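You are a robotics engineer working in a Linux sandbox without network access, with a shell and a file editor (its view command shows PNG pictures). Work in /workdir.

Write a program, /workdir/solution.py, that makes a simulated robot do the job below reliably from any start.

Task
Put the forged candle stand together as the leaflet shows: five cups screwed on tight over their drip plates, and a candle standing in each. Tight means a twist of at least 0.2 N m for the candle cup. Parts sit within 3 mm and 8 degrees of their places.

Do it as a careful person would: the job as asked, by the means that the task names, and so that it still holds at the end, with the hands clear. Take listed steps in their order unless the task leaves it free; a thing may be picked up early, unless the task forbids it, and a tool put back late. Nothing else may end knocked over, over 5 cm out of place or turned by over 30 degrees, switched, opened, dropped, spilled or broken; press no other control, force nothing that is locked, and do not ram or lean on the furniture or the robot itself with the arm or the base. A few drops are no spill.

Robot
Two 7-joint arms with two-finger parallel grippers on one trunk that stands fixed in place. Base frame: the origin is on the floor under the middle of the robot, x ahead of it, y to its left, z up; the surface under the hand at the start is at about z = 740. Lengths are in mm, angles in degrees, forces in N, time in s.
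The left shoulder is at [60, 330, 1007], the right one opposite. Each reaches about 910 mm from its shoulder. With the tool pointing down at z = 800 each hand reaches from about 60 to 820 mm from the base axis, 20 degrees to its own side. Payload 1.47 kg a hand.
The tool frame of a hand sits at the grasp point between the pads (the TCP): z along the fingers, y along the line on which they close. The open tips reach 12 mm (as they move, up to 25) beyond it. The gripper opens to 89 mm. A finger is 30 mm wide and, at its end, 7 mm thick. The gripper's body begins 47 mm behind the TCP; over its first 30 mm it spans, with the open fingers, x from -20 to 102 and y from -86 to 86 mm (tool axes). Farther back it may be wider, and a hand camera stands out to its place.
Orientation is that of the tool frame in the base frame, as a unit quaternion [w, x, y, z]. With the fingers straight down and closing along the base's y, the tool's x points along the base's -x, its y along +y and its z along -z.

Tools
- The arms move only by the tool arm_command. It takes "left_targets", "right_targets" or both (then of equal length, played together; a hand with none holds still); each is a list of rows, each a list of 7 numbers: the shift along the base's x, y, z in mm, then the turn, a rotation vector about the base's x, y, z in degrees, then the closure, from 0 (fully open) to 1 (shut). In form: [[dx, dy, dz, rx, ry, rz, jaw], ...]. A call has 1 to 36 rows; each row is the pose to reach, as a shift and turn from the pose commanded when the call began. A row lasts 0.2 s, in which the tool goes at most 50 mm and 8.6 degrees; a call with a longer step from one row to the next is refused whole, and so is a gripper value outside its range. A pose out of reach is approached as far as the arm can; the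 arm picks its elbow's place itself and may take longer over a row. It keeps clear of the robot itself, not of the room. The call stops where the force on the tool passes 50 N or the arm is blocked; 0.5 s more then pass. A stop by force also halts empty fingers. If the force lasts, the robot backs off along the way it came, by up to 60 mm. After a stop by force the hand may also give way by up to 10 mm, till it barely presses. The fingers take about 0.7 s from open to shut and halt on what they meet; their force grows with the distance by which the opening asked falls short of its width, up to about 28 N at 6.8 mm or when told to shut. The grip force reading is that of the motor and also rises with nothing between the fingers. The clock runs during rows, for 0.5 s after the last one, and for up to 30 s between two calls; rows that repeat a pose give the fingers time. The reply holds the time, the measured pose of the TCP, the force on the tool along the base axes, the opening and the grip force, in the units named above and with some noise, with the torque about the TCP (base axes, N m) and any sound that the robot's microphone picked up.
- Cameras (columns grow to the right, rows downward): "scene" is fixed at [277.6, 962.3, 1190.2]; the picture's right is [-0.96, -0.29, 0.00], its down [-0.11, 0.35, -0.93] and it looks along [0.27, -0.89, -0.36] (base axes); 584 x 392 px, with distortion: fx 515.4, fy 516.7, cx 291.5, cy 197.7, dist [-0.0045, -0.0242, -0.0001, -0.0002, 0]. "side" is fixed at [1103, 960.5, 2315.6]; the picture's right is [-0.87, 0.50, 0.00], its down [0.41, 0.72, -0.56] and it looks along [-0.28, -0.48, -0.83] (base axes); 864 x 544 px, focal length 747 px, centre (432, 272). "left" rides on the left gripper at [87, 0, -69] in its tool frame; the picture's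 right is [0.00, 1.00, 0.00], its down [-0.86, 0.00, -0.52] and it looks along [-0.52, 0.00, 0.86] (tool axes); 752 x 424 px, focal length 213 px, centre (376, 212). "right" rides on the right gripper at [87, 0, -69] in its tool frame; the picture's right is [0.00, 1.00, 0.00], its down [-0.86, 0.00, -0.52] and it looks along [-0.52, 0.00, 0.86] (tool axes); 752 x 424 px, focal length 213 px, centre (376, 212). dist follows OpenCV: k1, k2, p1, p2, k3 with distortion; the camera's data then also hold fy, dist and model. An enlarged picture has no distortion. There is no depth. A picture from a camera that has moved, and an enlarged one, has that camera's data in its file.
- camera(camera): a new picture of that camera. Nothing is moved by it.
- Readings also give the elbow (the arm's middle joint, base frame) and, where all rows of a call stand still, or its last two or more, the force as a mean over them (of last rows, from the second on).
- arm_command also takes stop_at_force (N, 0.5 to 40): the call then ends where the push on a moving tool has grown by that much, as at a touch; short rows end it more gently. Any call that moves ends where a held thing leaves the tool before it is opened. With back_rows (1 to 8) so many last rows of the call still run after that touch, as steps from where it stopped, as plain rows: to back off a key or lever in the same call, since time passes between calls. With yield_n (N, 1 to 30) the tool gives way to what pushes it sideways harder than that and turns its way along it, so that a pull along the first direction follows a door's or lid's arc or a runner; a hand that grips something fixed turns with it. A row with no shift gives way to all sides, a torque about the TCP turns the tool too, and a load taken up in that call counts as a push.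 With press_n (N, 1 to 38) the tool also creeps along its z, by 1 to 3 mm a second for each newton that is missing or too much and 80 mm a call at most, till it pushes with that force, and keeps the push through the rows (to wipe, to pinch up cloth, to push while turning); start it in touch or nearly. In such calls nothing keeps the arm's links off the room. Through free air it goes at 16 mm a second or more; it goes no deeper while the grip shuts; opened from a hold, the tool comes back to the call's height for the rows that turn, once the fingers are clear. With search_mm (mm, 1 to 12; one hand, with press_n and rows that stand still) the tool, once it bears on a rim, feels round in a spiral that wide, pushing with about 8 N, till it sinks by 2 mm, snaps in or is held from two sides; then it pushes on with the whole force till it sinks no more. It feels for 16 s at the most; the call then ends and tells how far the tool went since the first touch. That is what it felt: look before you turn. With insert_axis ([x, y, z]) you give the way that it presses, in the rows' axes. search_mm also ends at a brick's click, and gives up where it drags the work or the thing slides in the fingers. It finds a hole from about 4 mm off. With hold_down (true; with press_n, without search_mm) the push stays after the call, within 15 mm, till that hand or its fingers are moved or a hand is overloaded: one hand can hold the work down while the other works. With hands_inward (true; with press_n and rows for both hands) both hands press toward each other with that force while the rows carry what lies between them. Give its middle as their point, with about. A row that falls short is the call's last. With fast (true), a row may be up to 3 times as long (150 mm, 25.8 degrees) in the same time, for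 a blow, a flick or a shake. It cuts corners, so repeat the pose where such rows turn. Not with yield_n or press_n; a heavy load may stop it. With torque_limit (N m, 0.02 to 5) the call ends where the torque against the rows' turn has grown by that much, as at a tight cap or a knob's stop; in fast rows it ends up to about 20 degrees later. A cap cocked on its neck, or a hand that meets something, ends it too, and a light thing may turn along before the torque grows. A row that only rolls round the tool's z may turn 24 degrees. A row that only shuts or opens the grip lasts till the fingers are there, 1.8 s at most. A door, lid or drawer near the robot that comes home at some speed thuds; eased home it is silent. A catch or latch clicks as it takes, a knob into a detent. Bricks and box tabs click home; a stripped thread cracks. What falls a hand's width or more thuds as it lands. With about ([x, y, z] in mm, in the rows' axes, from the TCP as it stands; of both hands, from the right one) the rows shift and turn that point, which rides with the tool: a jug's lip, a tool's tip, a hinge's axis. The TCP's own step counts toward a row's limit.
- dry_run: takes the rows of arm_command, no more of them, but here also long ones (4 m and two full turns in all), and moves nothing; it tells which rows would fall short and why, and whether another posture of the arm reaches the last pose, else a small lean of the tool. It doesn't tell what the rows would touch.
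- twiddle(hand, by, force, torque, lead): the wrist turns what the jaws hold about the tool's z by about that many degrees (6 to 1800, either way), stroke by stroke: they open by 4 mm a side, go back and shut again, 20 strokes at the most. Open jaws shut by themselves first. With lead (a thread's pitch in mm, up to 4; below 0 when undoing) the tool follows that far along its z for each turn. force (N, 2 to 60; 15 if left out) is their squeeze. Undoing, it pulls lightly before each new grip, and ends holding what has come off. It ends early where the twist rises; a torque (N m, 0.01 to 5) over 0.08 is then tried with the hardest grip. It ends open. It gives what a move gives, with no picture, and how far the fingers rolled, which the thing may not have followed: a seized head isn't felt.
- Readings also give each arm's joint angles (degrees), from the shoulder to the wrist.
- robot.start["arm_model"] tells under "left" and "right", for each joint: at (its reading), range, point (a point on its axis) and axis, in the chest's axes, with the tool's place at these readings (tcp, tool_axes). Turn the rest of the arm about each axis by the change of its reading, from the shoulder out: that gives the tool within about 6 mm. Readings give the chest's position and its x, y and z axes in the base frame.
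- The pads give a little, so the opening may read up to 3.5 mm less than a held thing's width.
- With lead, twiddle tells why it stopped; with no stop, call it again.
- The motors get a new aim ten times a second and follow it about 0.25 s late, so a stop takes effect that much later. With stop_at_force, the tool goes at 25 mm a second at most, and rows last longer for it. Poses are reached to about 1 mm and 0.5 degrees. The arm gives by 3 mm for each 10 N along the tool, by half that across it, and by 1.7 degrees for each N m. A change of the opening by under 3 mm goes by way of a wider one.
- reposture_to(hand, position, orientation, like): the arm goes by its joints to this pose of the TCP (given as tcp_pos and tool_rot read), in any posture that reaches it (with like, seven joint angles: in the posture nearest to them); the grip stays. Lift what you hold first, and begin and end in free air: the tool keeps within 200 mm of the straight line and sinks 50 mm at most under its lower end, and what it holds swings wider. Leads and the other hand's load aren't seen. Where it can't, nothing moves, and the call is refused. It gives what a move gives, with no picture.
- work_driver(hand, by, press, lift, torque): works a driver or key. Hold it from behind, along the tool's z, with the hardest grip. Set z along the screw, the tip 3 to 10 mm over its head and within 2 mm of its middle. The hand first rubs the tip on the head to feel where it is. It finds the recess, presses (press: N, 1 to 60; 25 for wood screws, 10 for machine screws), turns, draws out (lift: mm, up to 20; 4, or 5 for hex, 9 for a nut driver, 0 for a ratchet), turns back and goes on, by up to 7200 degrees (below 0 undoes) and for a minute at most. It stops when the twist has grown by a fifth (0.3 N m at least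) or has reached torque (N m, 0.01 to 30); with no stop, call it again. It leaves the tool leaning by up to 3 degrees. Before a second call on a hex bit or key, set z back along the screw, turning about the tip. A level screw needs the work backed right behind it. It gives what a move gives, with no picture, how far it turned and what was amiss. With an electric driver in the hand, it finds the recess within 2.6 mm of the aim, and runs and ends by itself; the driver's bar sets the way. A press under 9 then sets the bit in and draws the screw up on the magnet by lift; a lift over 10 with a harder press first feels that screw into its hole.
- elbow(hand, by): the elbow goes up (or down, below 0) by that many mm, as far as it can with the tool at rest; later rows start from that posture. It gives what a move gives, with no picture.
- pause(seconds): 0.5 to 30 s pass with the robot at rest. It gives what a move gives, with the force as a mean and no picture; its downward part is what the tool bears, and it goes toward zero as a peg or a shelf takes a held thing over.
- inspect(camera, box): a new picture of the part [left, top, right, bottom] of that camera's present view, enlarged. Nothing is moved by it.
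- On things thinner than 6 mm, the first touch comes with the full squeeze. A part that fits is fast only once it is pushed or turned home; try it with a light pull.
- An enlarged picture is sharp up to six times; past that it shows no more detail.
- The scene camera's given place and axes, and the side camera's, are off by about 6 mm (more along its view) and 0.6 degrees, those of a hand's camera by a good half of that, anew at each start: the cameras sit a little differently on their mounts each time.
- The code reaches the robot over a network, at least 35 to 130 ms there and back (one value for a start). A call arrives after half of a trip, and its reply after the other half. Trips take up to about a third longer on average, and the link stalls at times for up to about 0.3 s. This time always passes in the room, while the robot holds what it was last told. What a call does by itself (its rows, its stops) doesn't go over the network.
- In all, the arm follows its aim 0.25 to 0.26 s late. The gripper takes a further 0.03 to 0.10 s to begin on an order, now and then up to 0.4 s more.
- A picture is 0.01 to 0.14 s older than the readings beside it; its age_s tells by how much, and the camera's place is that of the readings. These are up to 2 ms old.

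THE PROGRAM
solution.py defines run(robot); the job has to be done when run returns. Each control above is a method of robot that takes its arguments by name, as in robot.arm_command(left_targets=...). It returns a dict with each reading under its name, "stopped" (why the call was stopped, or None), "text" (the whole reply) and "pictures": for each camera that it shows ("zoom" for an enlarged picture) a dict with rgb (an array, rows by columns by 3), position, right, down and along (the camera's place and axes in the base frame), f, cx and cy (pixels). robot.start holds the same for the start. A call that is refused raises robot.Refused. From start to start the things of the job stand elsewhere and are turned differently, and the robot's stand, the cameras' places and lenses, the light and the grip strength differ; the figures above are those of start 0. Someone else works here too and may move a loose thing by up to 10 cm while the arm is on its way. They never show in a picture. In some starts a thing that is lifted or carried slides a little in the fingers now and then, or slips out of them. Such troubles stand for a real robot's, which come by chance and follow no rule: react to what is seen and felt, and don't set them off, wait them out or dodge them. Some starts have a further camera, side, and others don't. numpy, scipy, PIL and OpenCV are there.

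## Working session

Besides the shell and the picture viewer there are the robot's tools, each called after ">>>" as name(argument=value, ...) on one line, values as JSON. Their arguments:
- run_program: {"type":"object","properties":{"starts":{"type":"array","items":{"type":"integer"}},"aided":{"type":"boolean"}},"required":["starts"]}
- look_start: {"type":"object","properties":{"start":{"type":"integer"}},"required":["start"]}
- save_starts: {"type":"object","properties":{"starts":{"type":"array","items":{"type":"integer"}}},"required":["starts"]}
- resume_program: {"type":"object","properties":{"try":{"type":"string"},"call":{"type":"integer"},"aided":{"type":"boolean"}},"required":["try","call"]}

Start 0 reads:
clock: 0.0
left_tcp_pos: [431.9, 166.1, 1017.8]
left_tool_rot: [0.0, 0.0, 1.0, 0.0]
left_contact_force: [0.0, 0.2, -0.7]
left_wrist_torque: [-0.02, -0.01, -0.03]
left_grip_width: 88.7
left_finger_force: 0.0
left_joint angles: [39.4, -14.2, -14.1, 122.9, -3.6, 70.9, -153.1]
left_elbow: [52.1, 354.6, 1303.9]
right_tcp_pos: [420.2, -194.1, 1049.4]
right_tool_rot: [0.001, 0.001, 1.0, 0.0]
right_contact_force: [0.2, -0.1, 0.5]
right_wrist_torque: [-0.01, -0.02, 0.01]
right_grip_width: 89.0
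right_finger_force: 0.0
right_joint angles: [81.6, -30.5, -48.1, 120.9, -22.5, 81.3, -138.5]
right_elbow: [79.4, -457.1, 1277.6]
chest position: [0.1, 0.2, 1007.1]
chest axes: [[1.0, -0.0002, 0.0], [0.0002, 1.0, 0.0], [0.0, 0.0, 1.0]]
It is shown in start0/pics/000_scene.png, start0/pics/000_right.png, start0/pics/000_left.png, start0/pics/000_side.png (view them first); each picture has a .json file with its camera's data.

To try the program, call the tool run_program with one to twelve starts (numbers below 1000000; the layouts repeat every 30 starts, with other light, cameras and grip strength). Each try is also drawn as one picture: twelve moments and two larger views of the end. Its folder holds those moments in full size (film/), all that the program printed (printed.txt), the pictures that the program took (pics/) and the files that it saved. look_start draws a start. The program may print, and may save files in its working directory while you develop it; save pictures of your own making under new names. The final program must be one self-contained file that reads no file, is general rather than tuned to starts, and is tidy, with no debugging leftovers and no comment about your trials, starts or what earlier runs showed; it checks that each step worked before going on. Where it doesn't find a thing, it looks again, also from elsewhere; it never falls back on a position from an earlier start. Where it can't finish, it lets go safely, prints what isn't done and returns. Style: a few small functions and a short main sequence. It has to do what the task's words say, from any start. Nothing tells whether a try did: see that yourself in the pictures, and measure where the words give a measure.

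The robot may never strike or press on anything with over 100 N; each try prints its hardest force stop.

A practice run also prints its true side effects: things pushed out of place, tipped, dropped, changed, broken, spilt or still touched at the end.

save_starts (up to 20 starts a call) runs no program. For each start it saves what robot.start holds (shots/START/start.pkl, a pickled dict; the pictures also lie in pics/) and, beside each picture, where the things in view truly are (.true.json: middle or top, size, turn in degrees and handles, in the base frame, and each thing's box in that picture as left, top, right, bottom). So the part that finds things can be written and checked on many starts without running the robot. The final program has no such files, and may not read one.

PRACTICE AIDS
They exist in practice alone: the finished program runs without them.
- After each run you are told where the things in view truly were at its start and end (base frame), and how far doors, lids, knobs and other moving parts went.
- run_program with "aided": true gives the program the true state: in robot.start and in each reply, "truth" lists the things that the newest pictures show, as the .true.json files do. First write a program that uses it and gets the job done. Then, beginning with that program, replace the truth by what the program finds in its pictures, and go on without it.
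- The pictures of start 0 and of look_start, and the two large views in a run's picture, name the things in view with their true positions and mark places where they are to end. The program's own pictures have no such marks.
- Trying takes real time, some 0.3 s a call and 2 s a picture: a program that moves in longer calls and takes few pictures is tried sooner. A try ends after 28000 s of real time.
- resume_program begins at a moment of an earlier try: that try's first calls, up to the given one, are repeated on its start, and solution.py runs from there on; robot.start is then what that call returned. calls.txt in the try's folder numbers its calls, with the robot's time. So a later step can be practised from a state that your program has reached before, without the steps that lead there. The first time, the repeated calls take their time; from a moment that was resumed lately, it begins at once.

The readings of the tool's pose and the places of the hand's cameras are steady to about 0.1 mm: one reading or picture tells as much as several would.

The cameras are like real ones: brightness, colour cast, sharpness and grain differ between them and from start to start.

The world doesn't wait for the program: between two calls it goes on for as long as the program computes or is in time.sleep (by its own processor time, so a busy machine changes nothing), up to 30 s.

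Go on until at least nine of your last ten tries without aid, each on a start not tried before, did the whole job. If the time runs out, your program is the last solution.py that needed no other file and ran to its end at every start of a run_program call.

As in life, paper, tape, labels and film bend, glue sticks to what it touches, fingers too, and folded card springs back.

```bash
cd /workdir; ls -laR . | head -50; for f in start0/pics/*.json; do echo $f; cat $f; echo; done; nproc; free -g; python3 -c "import cv2, numpy, scipy; print(cv2.__version__, numpy.__version__, scipy.__version__)"
```

```text
.:
total 16
drwxr-xr-x  4 agent agent 4096 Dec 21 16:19 .
drwxr-xr-x 22 root  root  4096 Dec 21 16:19 ..
drwxr-xr-x  2 agent agent 4096 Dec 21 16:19 pics
drwxr-xr-x  3 agent agent 4096 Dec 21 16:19 start0

./pics:
total 8
drwxr-xr-x 2 agent agent 4096 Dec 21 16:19 .
drwxr-xr-x 4 agent agent 4096 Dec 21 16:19 ..

./start0:
total 12
drwxr-xr-x 3 agent agent 4096 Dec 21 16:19 .
drwxr-xr-x 4 agent agent 4096 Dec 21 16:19 ..
drwxr-xr-x 2 agent agent 4096 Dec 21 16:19 pics

./start0/pics:
total 1768
drwxr-xr-x 2 agent agent   4096 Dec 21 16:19 .
drwxr-xr-x 3 agent agent   4096 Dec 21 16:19 ..
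-rw-r--r-- 1 agent agent    194 Jan  1  1970 000_left.json
-rw-r--r-- 1 agent agent 404521 Jan  1  1970 000_left.png
-rw-r--r-- 1 agent agent    196 Jan  1  1970 000_right.json
-rw-r--r-- 1 agent agent 395734 Jan  1  1970 000_right.png
-rw-r--r-- 1 agent agent    278 Jan  1  1970 000_scene.json
-rw-r--r-- 1 agent agent 311650 Jan  1  1970 000_scene.png
-rw-r--r-- 1 agent agent    195 Jan  1  1970 000_side.json
-rw-r--r-- 1 agent agent 663864 Jan  1  1970 000_side.png
start0/pics/000_left.json
{"position": [345.1, 166.3, 1086.7], "right": [0.002, 1.0, -0.0003], "down": [0.8557, -0.0015, 0.5175], "along": [0.5175, -0.0013, -0.8557], "f": 213.3, "cx": 376.0, "cy": 212.0, "age_s": 0.019}
start0/pics/000_right.json
{"position": [334.4, -194.1, 1118.8], "right": [0.0026, 1.0, -0.0007], "down": [0.8551, -0.0019, 0.5184], "along": [0.5184, -0.0019, -0.8551], "f": 213.3, "cx": 376.0, "cy": 212.0, "age_s": 0.048}
start0/pics/000_scene.json
{"position": [277.6, 962.3, 1190.2], "right": [-0.9563, -0.2925, 0.0], "down": [-0.1059, 0.3463, -0.9321], "along": [0.2726, -0.8914, -0.3621], "f": 515.4, "cx": 291.5, "cy": 197.7, "fy": 516.7, "dist": [-0.0045, -0.0242, -0.0001, -0.0002, 0], "model": "radial", "age_s": 0.041}
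start0/pics/000_side.json
{"position": [1103.0, 960.5, 2315.6], "right": [-0.8676, 0.4973, 0.0], "down": [0.4132, 0.721, -0.5563], "along": [-0.2766, -0.4826, -0.831], "f": 747.3, "cx": 432.0, "cy": 272.0, "age_s": 0.021}
2
               total        used        free      shared  buff/cache   available
Mem:               3           0           3           0           0           3
Swap:              0           0           0
4.12.0 2.3.5 1.16.1
```

View /workdir/start0/pics/000_scene.png

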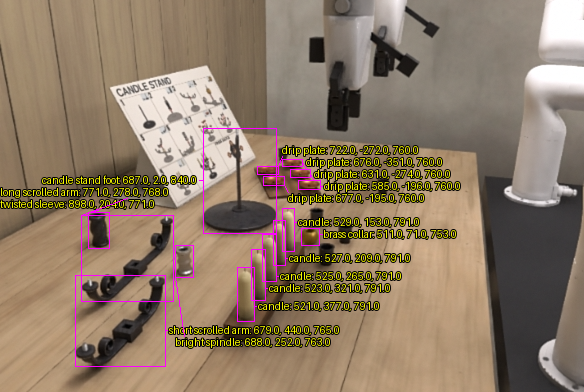

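View /workdir/start0/pics/000_right.png

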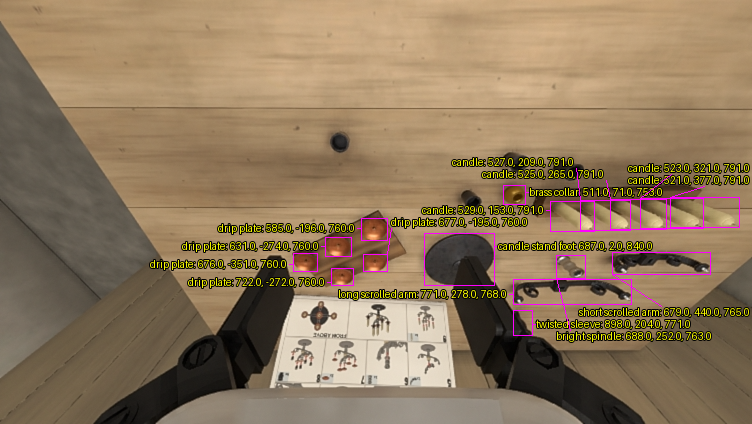

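View /workdir/start0/pics/000_left.png

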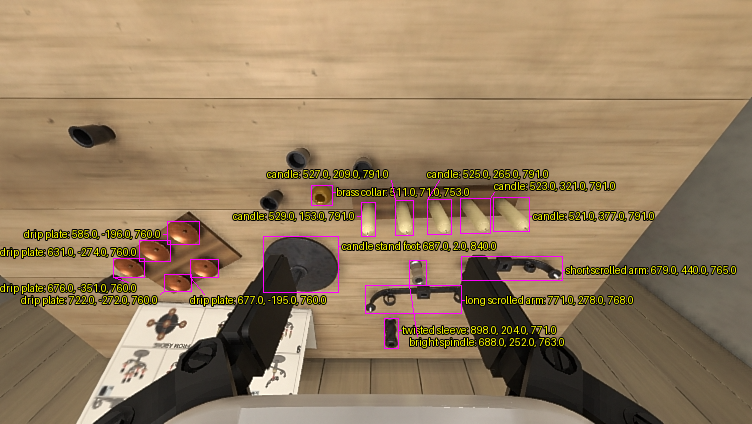

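View /workdir/start0/pics/000_side.png

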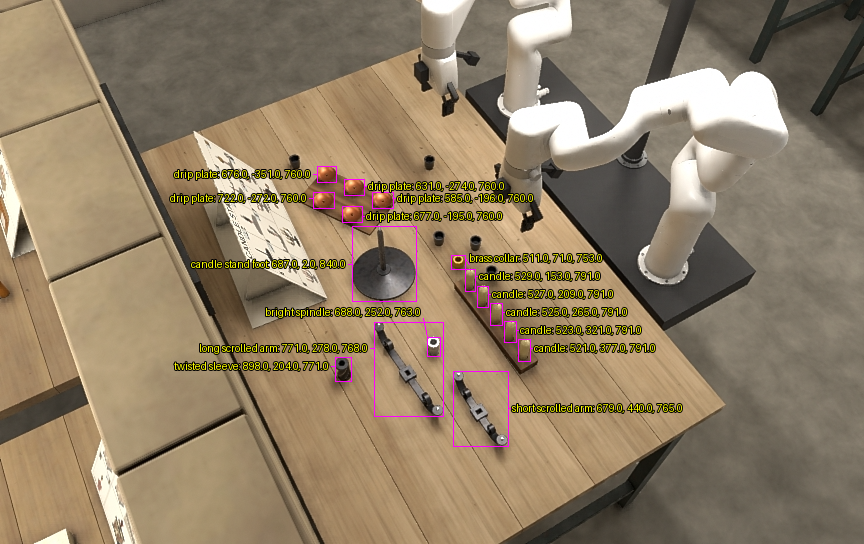

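>>> save_starts(starts=[0,1,2,3,4,5,6,7,8,9,10,11,12,13,14,15,16,17,18,19])

```text
shots/0: start.pkl, pics/000_scene.true.json, pics/000_right.true.json, pics/000_left.true.json, pics/000_side.true.json
shots/1: start.pkl, pics/000_scene.true.json, pics/000_right.true.json, pics/000_left.true.json, pics/000_side.true.json
shots/2: start.pkl, pics/000_scene.true.json, pics/000_right.true.json, pics/000_left.true.json, pics/000_side.true.json
shots/3: start.pkl, pics/000_scene.true.json, pics/000_right.true.json, pics/000_left.true.json, pics/000_side.true.json
shots/4: start.pkl, pics/000_scene.true.json, pics/000_right.true.json, pics/000_left.true.json, pics/000_side.true.json
shots/5: start.pkl, pics/000_scene.true.json, pics/000_right.true.json, pics/000_left.true.json, pics/000_side.true.json
shots/6: start.pkl, pics/000_scene.true.json, pics/000_right.true.json, pics/000_left.true.json, pics/000_side.true.json
shots/7: start.pkl, pics/000_scene.true.json, pics/000_right.true.json, pics/000_left.true.json, pics/000_side.true.json
shots/8: start.pkl, pics/000_scene.true.json, pics/000_right.true.json, pics/000_left.true.json, pics/000_side.true.json
shots/9: start.pkl, pics/000_scene.true.json, pics/000_right.true.json, pics/000_left.true.json, pics/000_side.true.json
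shots/10: start.pkl, pics/000_scene.true.json, pics/000_right.true.json, pics/000_left.true.json, pics/000_side.true.json
shots/11: start.pkl, pics/000_scene.true.json, pics/000_right.true.json, pics/000_left.true.json, pics/000_side.true.json
shots/12: start.pkl, pics/000_scene.true.json, pics/000_right.true.json, pics/000_left.true.json, pics/000_side.true.json
shots/13: start.pkl, pics/000_scene.true.json, pics/000_right.true.json, pics/000_left.true.json, pics/000_side.true.json
shots/14: start.pkl, pics/000_scene.true.json, pics/000_right.true.json, pics/000_left.true.json, pics/000_side.true.json
shots/15: start.pkl, pics/000_scene.true.json, pics/000_right.true.json, pics/000_left.true.json, pics/000_side.true.json
shots/16: start.pkl, pics/000_scene.true.json, pics/000_right.true.json, pics/000_left.true.json, pics/000_side.true.json
shots/17: start.pkl, pics/000_scene.true.json, pics/000_right.true.json, pics/000_left.true.json, pics/000_side.true.json
shots/18: start.pkl, pics/000_scene.true.json, pics/000_right.true.json, pics/000_left.true.json, pics/000_side.true.json
shots/19: start.pkl, pics/000_scene.true.json, pics/000_right.true.json, pics/000_left.true.json, pics/000_side.true.json
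```

```bash
cd /workdir; ls shots shots/0 shots/0/pics; cat shots/0/pics/*side.true.json; python3 -c "
import pickle
d=pickle.load(open('shots/0/start.pkl','rb'))
for k,v in d.items():
    if k!='pictures': print(k, v)
    else: print({c:{a:(b if a!='rgb' else b.shape) for a,b in p.items()} for c,p in v.items()})
"
```

```text
shots:
0
1
10
11
12
13
14
15
16
17
18
19
2
3
4
5
6
7
8
9

shots/0:
pics
start.pkl

shots/0/pics:
000_left.json
000_left.png
000_left.true.json
000_right.json
000_right.png
000_right.true.json
000_scene.json
000_scene.png
000_scene.true.json
000_side.json
000_side.png
000_side.true.json
{"time_s": 0.0, "things": [{"name": "candle stand foot", "centre": [687.0, 2.0, 840.0], "size": [160.0, 160.0, 201.0], "yaw": -68.0, "tilt": 0, "foot_top_z": [740.0, 940.0], "box": [352, 226, 416, 301]}, {"name": "twisted sleeve", "centre": [898.0, 204.0, 771.0], "size": [30.0, 30.0, 62.0], "yaw": 28.0, "tilt": 0, "foot_top_z": [740.0, 802.0], "box": [335, 357, 351, 381]}, {"name": "long scrolled arm", "centre": [771.0, 278.0, 768.0], "size": [274.0, 30.0, 56.0], "yaw": -87.0, "tilt": 0, "foot_top_z": [740.0, 796.0], "box": [374, 322, 443, 416]}, {"name": "brass collar", "centre": [511.0, 71.0, 753.0], "size": [33.0, 33.0, 26.0], "yaw": -136.0, "tilt": 0, "foot_top_z": [740.0, 766.0], "box": [451, 255, 465, 269]}, {"name": "short scrolled arm", "centre": [679.0, 440.0, 765.0], "size": [200.0, 30.0, 50.0], "yaw": 91.0, "tilt": 0, "foot_top_z": [740.0, 790.0], "box": [453, 371, 508, 446]}, {"name": "bright spindle", "centre": [688.0, 252.0, 763.0], "size": [24.0, 24.0, 46.0], "yaw": 15.0, "tilt": 0, "foot_top_z": [740.0, 786.0], "box": [427, 337, 440, 356]}, {"name": "drip plate", "centre": [585.0, -196.0, 760.0], "size": [50.0, 50.0, 8.0], "yaw": -60.0, "tilt": 0, "foot_top_z":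 [756.0, 764.0], "box": [372, 192, 393, 208]}, {"name": "candle", "centre": [521.0, 377.0, 791.0], "size": [21.0, 21.0, 92.0], "yaw": -88.0, "tilt": 0, "foot_top_z": [745.0, 837.0], "box": [518, 339, 530, 361]}, {"name": "drip plate", "centre": [631.0, -274.0, 760.0], "size": [50.0, 50.0, 8.0], "yaw": -60.0, "tilt": 0, "foot_top_z": [756.0, 764.0], "box": [344, 179, 364, 195]}, {"name": "candle", "centre": [523.0, 321.0, 791.0], "size": [21.0, 21.0, 92.0], "yaw": -88.0, "tilt": 0, "foot_top_z": [745.0, 837.0], "box": [504, 321, 516, 342]}, {"name": "drip plate", "centre": [676.0, -351.0, 760.0], "size": [50.0, 50.0, 8.0], "yaw": -60.0, "tilt": 0, "foot_top_z": [756.0, 764.0], "box": [317, 166, 336, 182]}, {"name": "candle", "centre": [525.0, 265.0, 791.0], "size": [21.0, 21.0, 92.0], "yaw": -88.0, "tilt": 0, "foot_top_z": [745.0, 837.0], "box": [490, 303, 502, 325]}, {"name": "drip plate", "centre": [677.0, -195.0, 760.0], "size": [50.0, 50.0, 8.0], "yaw": -60.0, "tilt": 0, "foot_top_z": [756.0, 764.0], "box": [342, 206, 362, 222]}, {"name": "candle", "centre": [527.0, 209.0, 791.0], "size": [21.0, 21.0, 92.0], "yaw": -88.0, "tilt": 0, "foot_top_z": [745.0, 837.0], "box": [477, 286, 488, 307]}, {"name": "drip plate", "centre": [722.0, -272.0, 760.0], "size": [50.0, 50.0, 8.0], "yaw": -60.0, "tilt": 0, "foot_top_z": [756.0, 764.0], "box": [313, 192, 334, 208]}, {"name": "candle", "centre": [529.0, 153.0, 791.0], "size": [21.0, 21.0, 92.0], "yaw": -88.0, "tilt": 0, "foot_top_z": [745.0, 837.0], "box": [465, 269, 475, 291]}]}stopped None
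text clock: 0.0
left_tcp_pos: [431.9, 166.1, 1017.8]
left_tool_rot: [0.0, 0.0, 1.0, 0.0]
left_contact_force: [0.0, 0.2, -0.7]
left_wrist_torque: [-0.02, -0.01, -0.03]
left_grip_width: 88.7
left_finger_force: 0.0
left_joint angles: [39.4, -14.2, -14.1, 122.9, -3.6, 70.9, -153.1]
left_elbow: [52.1, 354.6, 1303.9]
right_tcp_pos: [420.2, -194.1, 1049.4]
right_tool_rot: [0.001, 0.001, 1.0, 0.0]
right_contact_force: [0.2, -0.1, 0.5]
right_wrist_torque: [-0.01, -0.02, 0.01]
right_grip_width: 89.0
right_finger_force: 0.0
right_joint angles: [81.6, -30.5, -48.1, 120.9, -22.5, 81.3, -138.5]
right_elbow: [79.4, -457.1, 1277.6]
chest position: [0.1, 0.2, 1007.1]
chest axes: [[1.0, -0.0002, 0.0], [0.0002, 1.0, 0.0], [0.0, 0.0, 1.0]]
clock 0.0
left_tcp_pos [431.9, 166.1, 1017.8]
left_tool_rot [0.0, 0.0, 1.0, 0.0]
left_contact_force [0.0, 0.2, -0.7]
left_wrist_torque [-0.02, -0.01, -0.03]
left_grip_width 88.7
left_finger_force 0.0
left_joint angles [39.4, -14.2, -14.1, 122.9, -3.6, 70.9, -153.1]
left_elbow [52.1, 354.6, 1303.9]
right_tcp_pos [420.2, -194.1, 1049.4]
right_tool_rot [0.001, 0.001, 1.0, 0.0]
right_contact_force [0.2, -0.1, 0.5]
right_wrist_torque [-0.01, -0.02, 0.01]
right_grip_width 89.0
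right_finger_force 0.0
right_joint angles [81.6, -30.5, -48.1, 120.9, -22.5, 81.3, -138.5]
right_elbow [79.4, -457.1, 1277.6]
chest position [0.1, 0.2, 1007.1]
chest axes [[1.0, -0.0002, 0.0], [0.0002, 1.0, 0.0], [0.0, 0.0, 1.0]]
{'scene': {'position': array([ 277.6,  962.3, 1190.2]), 'right': array([-0.9563, -0.2925,  0.    ]), 'down': array([-0.1059,  0.3463, -0.9321]), 'along': array([ 0.2726, -0.8914, -0.3621]), 'f': 515.4, 'cx': 291.5, 'cy': 197.7, 'fy': 516.7, 'dist': array([-0.0045, -0.0242, -0.0001, -0.0002,  0.    ]), 'model': 'radial', 'age_s': 0.041, 'rgb': (392, 584, 3)}, 'right': {'position': array([ 334.4, -194.1, 1118.8]), 'right': array([ 2.6e-03,  1.0e+00, -7.0e-04]), 'down': array([ 0.8551, -0.0019,  0.5184]), 'along': array([ 0.5184, -0.0019, -0.8551]), 'f': 213.3, 'cx': 376.0, 'cy': 212.0, 'age_s': 0.048, 'rgb': (424, 752, 3)}, 'left': {'position': array([ 345.1,  166.3, 1086.7]), 'right': array([ 2.e-03,  1.e+00, -3.e-04]), 'down': array([ 0.8557, -0.0015,  0.5175]), 'along': array([ 0.5175, -0.0013, -0.8557]), 'f': 213.3, 'cx': 376.0, 'cy': 212.0, 'age_s': 0.019, 'rgb': (424, 752, 3)}, 'side': {'position': array([1103. ,  960.5, 2315.6]), 'right': array([-0.8676,  0.4973,  0.    ]), 'down': array([ 0.4132,  0.721 , -0.5563]), 'along': array([-0.2766, -0.4826, -0.831 ]), 'f': 747.3, 'cx': 432.0, 'cy': 272.0, 'age_s': 0.021, 'rgb': (544, 864, 3)}}
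arm_model {'left': {'at': [39.38, -14.17, -14.07, 122.9, -3.61, 70.9, -153.1], 'range': [[-175.0, 175.0], [-116.0, 118.0], [-175.0, 175.0], [-3.0, 181.0], [-175.0, 175.0], [-95.0, 178.0], [-175.0, 175.0]], 'point': [[60.0, 330.0, 0.0], [60.0, 330.0, 0.0], [4.6, 375.5, 284.1], [50.8, 354.0, 296.6], [364.2, 200.5, 257.5], [364.2, 200.5, 257.5], [432.0, 166.1, 160.5]], 'axis': [[0.0, 0.0, -1.0], [0.6345, 0.773, 0.0], [0.1892, -0.1553, -0.9696], [0.4333, 0.8993, -0.0595], [-0.8426, 0.4276, 0.3273], [0.4525, 0.8917, 0.0001], [0.0, -0.0001, 1.0]], 'slides': [False, False, False, False, False, False, False], 'tcp': [432.0, 166.1, 10.7], 'tool_axes': [[-1.0, 0.0002, 0.0], [0.0002, 1.0, 0.0001], [0.0, 0.0001, -1.0]]}, 'right': {'at': [81.61, -30.51, -48.06, 120.91, -22.52, 81.26, -138.55], 'range': [[-175.0, 175.0], [-116.0, 118.0], [-175.0, 175.0], [-3.0, 181.0], [-175.0, 175.0], [-95.0, 178.0], [-175.0, 175.0]], 'point': [[60.0, -330.0, 0.0], [60.0, -330.0, 0.0], [38.3, -477.2, 252.4], [81.3, -453.0, 270.2], [363.0, -244.1, 289.2], [363.0, -244.1, 289.2], [420.1, -193.9, 192.2]], 'axis': [[0.0, 0.0, 1.0], [-0.9893, 0.1459, 0.0], [-0.0741, -0.5023, 0.8615], [-0.5677, 0.7315, 0.3777], [0.7415, 0.6536, -0.1514], [-0.6614, 0.7501, -0.0009], [0.001, -0.0003, -1.0]], 'slides': [False, False, False, False, False, False, False], 'tcp': [420.3, -194.0, 42.4], 'tool_axes': [[-1.0, 0.0009, -0.001], [0.0009, 1.0, -0.0003], [0.001, -0.0003, -1.0]]}}
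```

>>> save_starts(starts=[20,21,22,23,24,25,26,27,28,29,30,31,32,33,34,35,36,37,38,39])

```text
shots/20: start.pkl, pics/000_scene.true.json, pics/000_right.true.json, pics/000_left.true.json, pics/000_side.true.json
shots/21: start.pkl, pics/000_scene.true.json, pics/000_right.true.json, pics/000_left.true.json, pics/000_side.true.json
shots/22: start.pkl, pics/000_scene.true.json, pics/000_right.true.json, pics/000_left.true.json, pics/000_side.true.json
shots/23: start.pkl, pics/000_scene.true.json, pics/000_right.true.json, pics/000_left.true.json, pics/000_side.true.json
shots/24: start.pkl, pics/000_scene.true.json, pics/000_right.true.json, pics/000_left.true.json, pics/000_side.true.json
shots/25: start.pkl, pics/000_scene.true.json, pics/000_right.true.json, pics/000_left.true.json, pics/000_side.true.json
shots/26: start.pkl, pics/000_scene.true.json, pics/000_right.true.json, pics/000_left.true.json, pics/000_side.true.json
shots/27: start.pkl, pics/000_scene.true.json, pics/000_right.true.json, pics/000_left.true.json, pics/000_side.true.json
shots/28: start.pkl, pics/000_scene.true.json, pics/000_right.true.json, pics/000_left.true.json, pics/000_side.true.json
shots/29: start.pkl, pics/000_scene.true.json, pics/000_right.true.json, pics/000_left.true.json, pics/000_side.true.json
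shots/30: start.pkl, pics/000_scene.true.json, pics/000_right.true.json, pics/000_left.true.json, pics/000_side.true.json
shots/31: start.pkl, pics/000_scene.true.json, pics/000_right.true.json, pics/000_left.true.json, pics/000_side.true.json
shots/32: start.pkl, pics/000_scene.true.json, pics/000_right.true.json, pics/000_left.true.json, pics/000_side.true.json
shots/33: start.pkl, pics/000_scene.true.json, pics/000_right.true.json, pics/000_left.true.json, pics/000_side.true.json
shots/34: start.pkl, pics/000_scene.true.json, pics/000_right.true.json, pics/000_left.true.json, pics/000_side.true.json
shots/35: start.pkl, pics/000_scene.true.json, pics/000_right.true.json, pics/000_left.true.json, pics/000_side.true.json
shots/36: start.pkl, pics/000_scene.true.json, pics/000_right.true.json, pics/000_left.true.json, pics/000_side.true.json
shots/37: start.pkl, pics/000_scene.true.json, pics/000_right.true.json, pics/000_left.true.json, pics/000_side.true.json
shots/38: start.pkl, pics/000_scene.true.json, pics/000_right.true.json, pics/000_left.true.json, pics/000_side.true.json
shots/39: start.pkl, pics/000_scene.true.json, pics/000_right.true.json, pics/000_left.true.json, pics/000_side.true.json
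```

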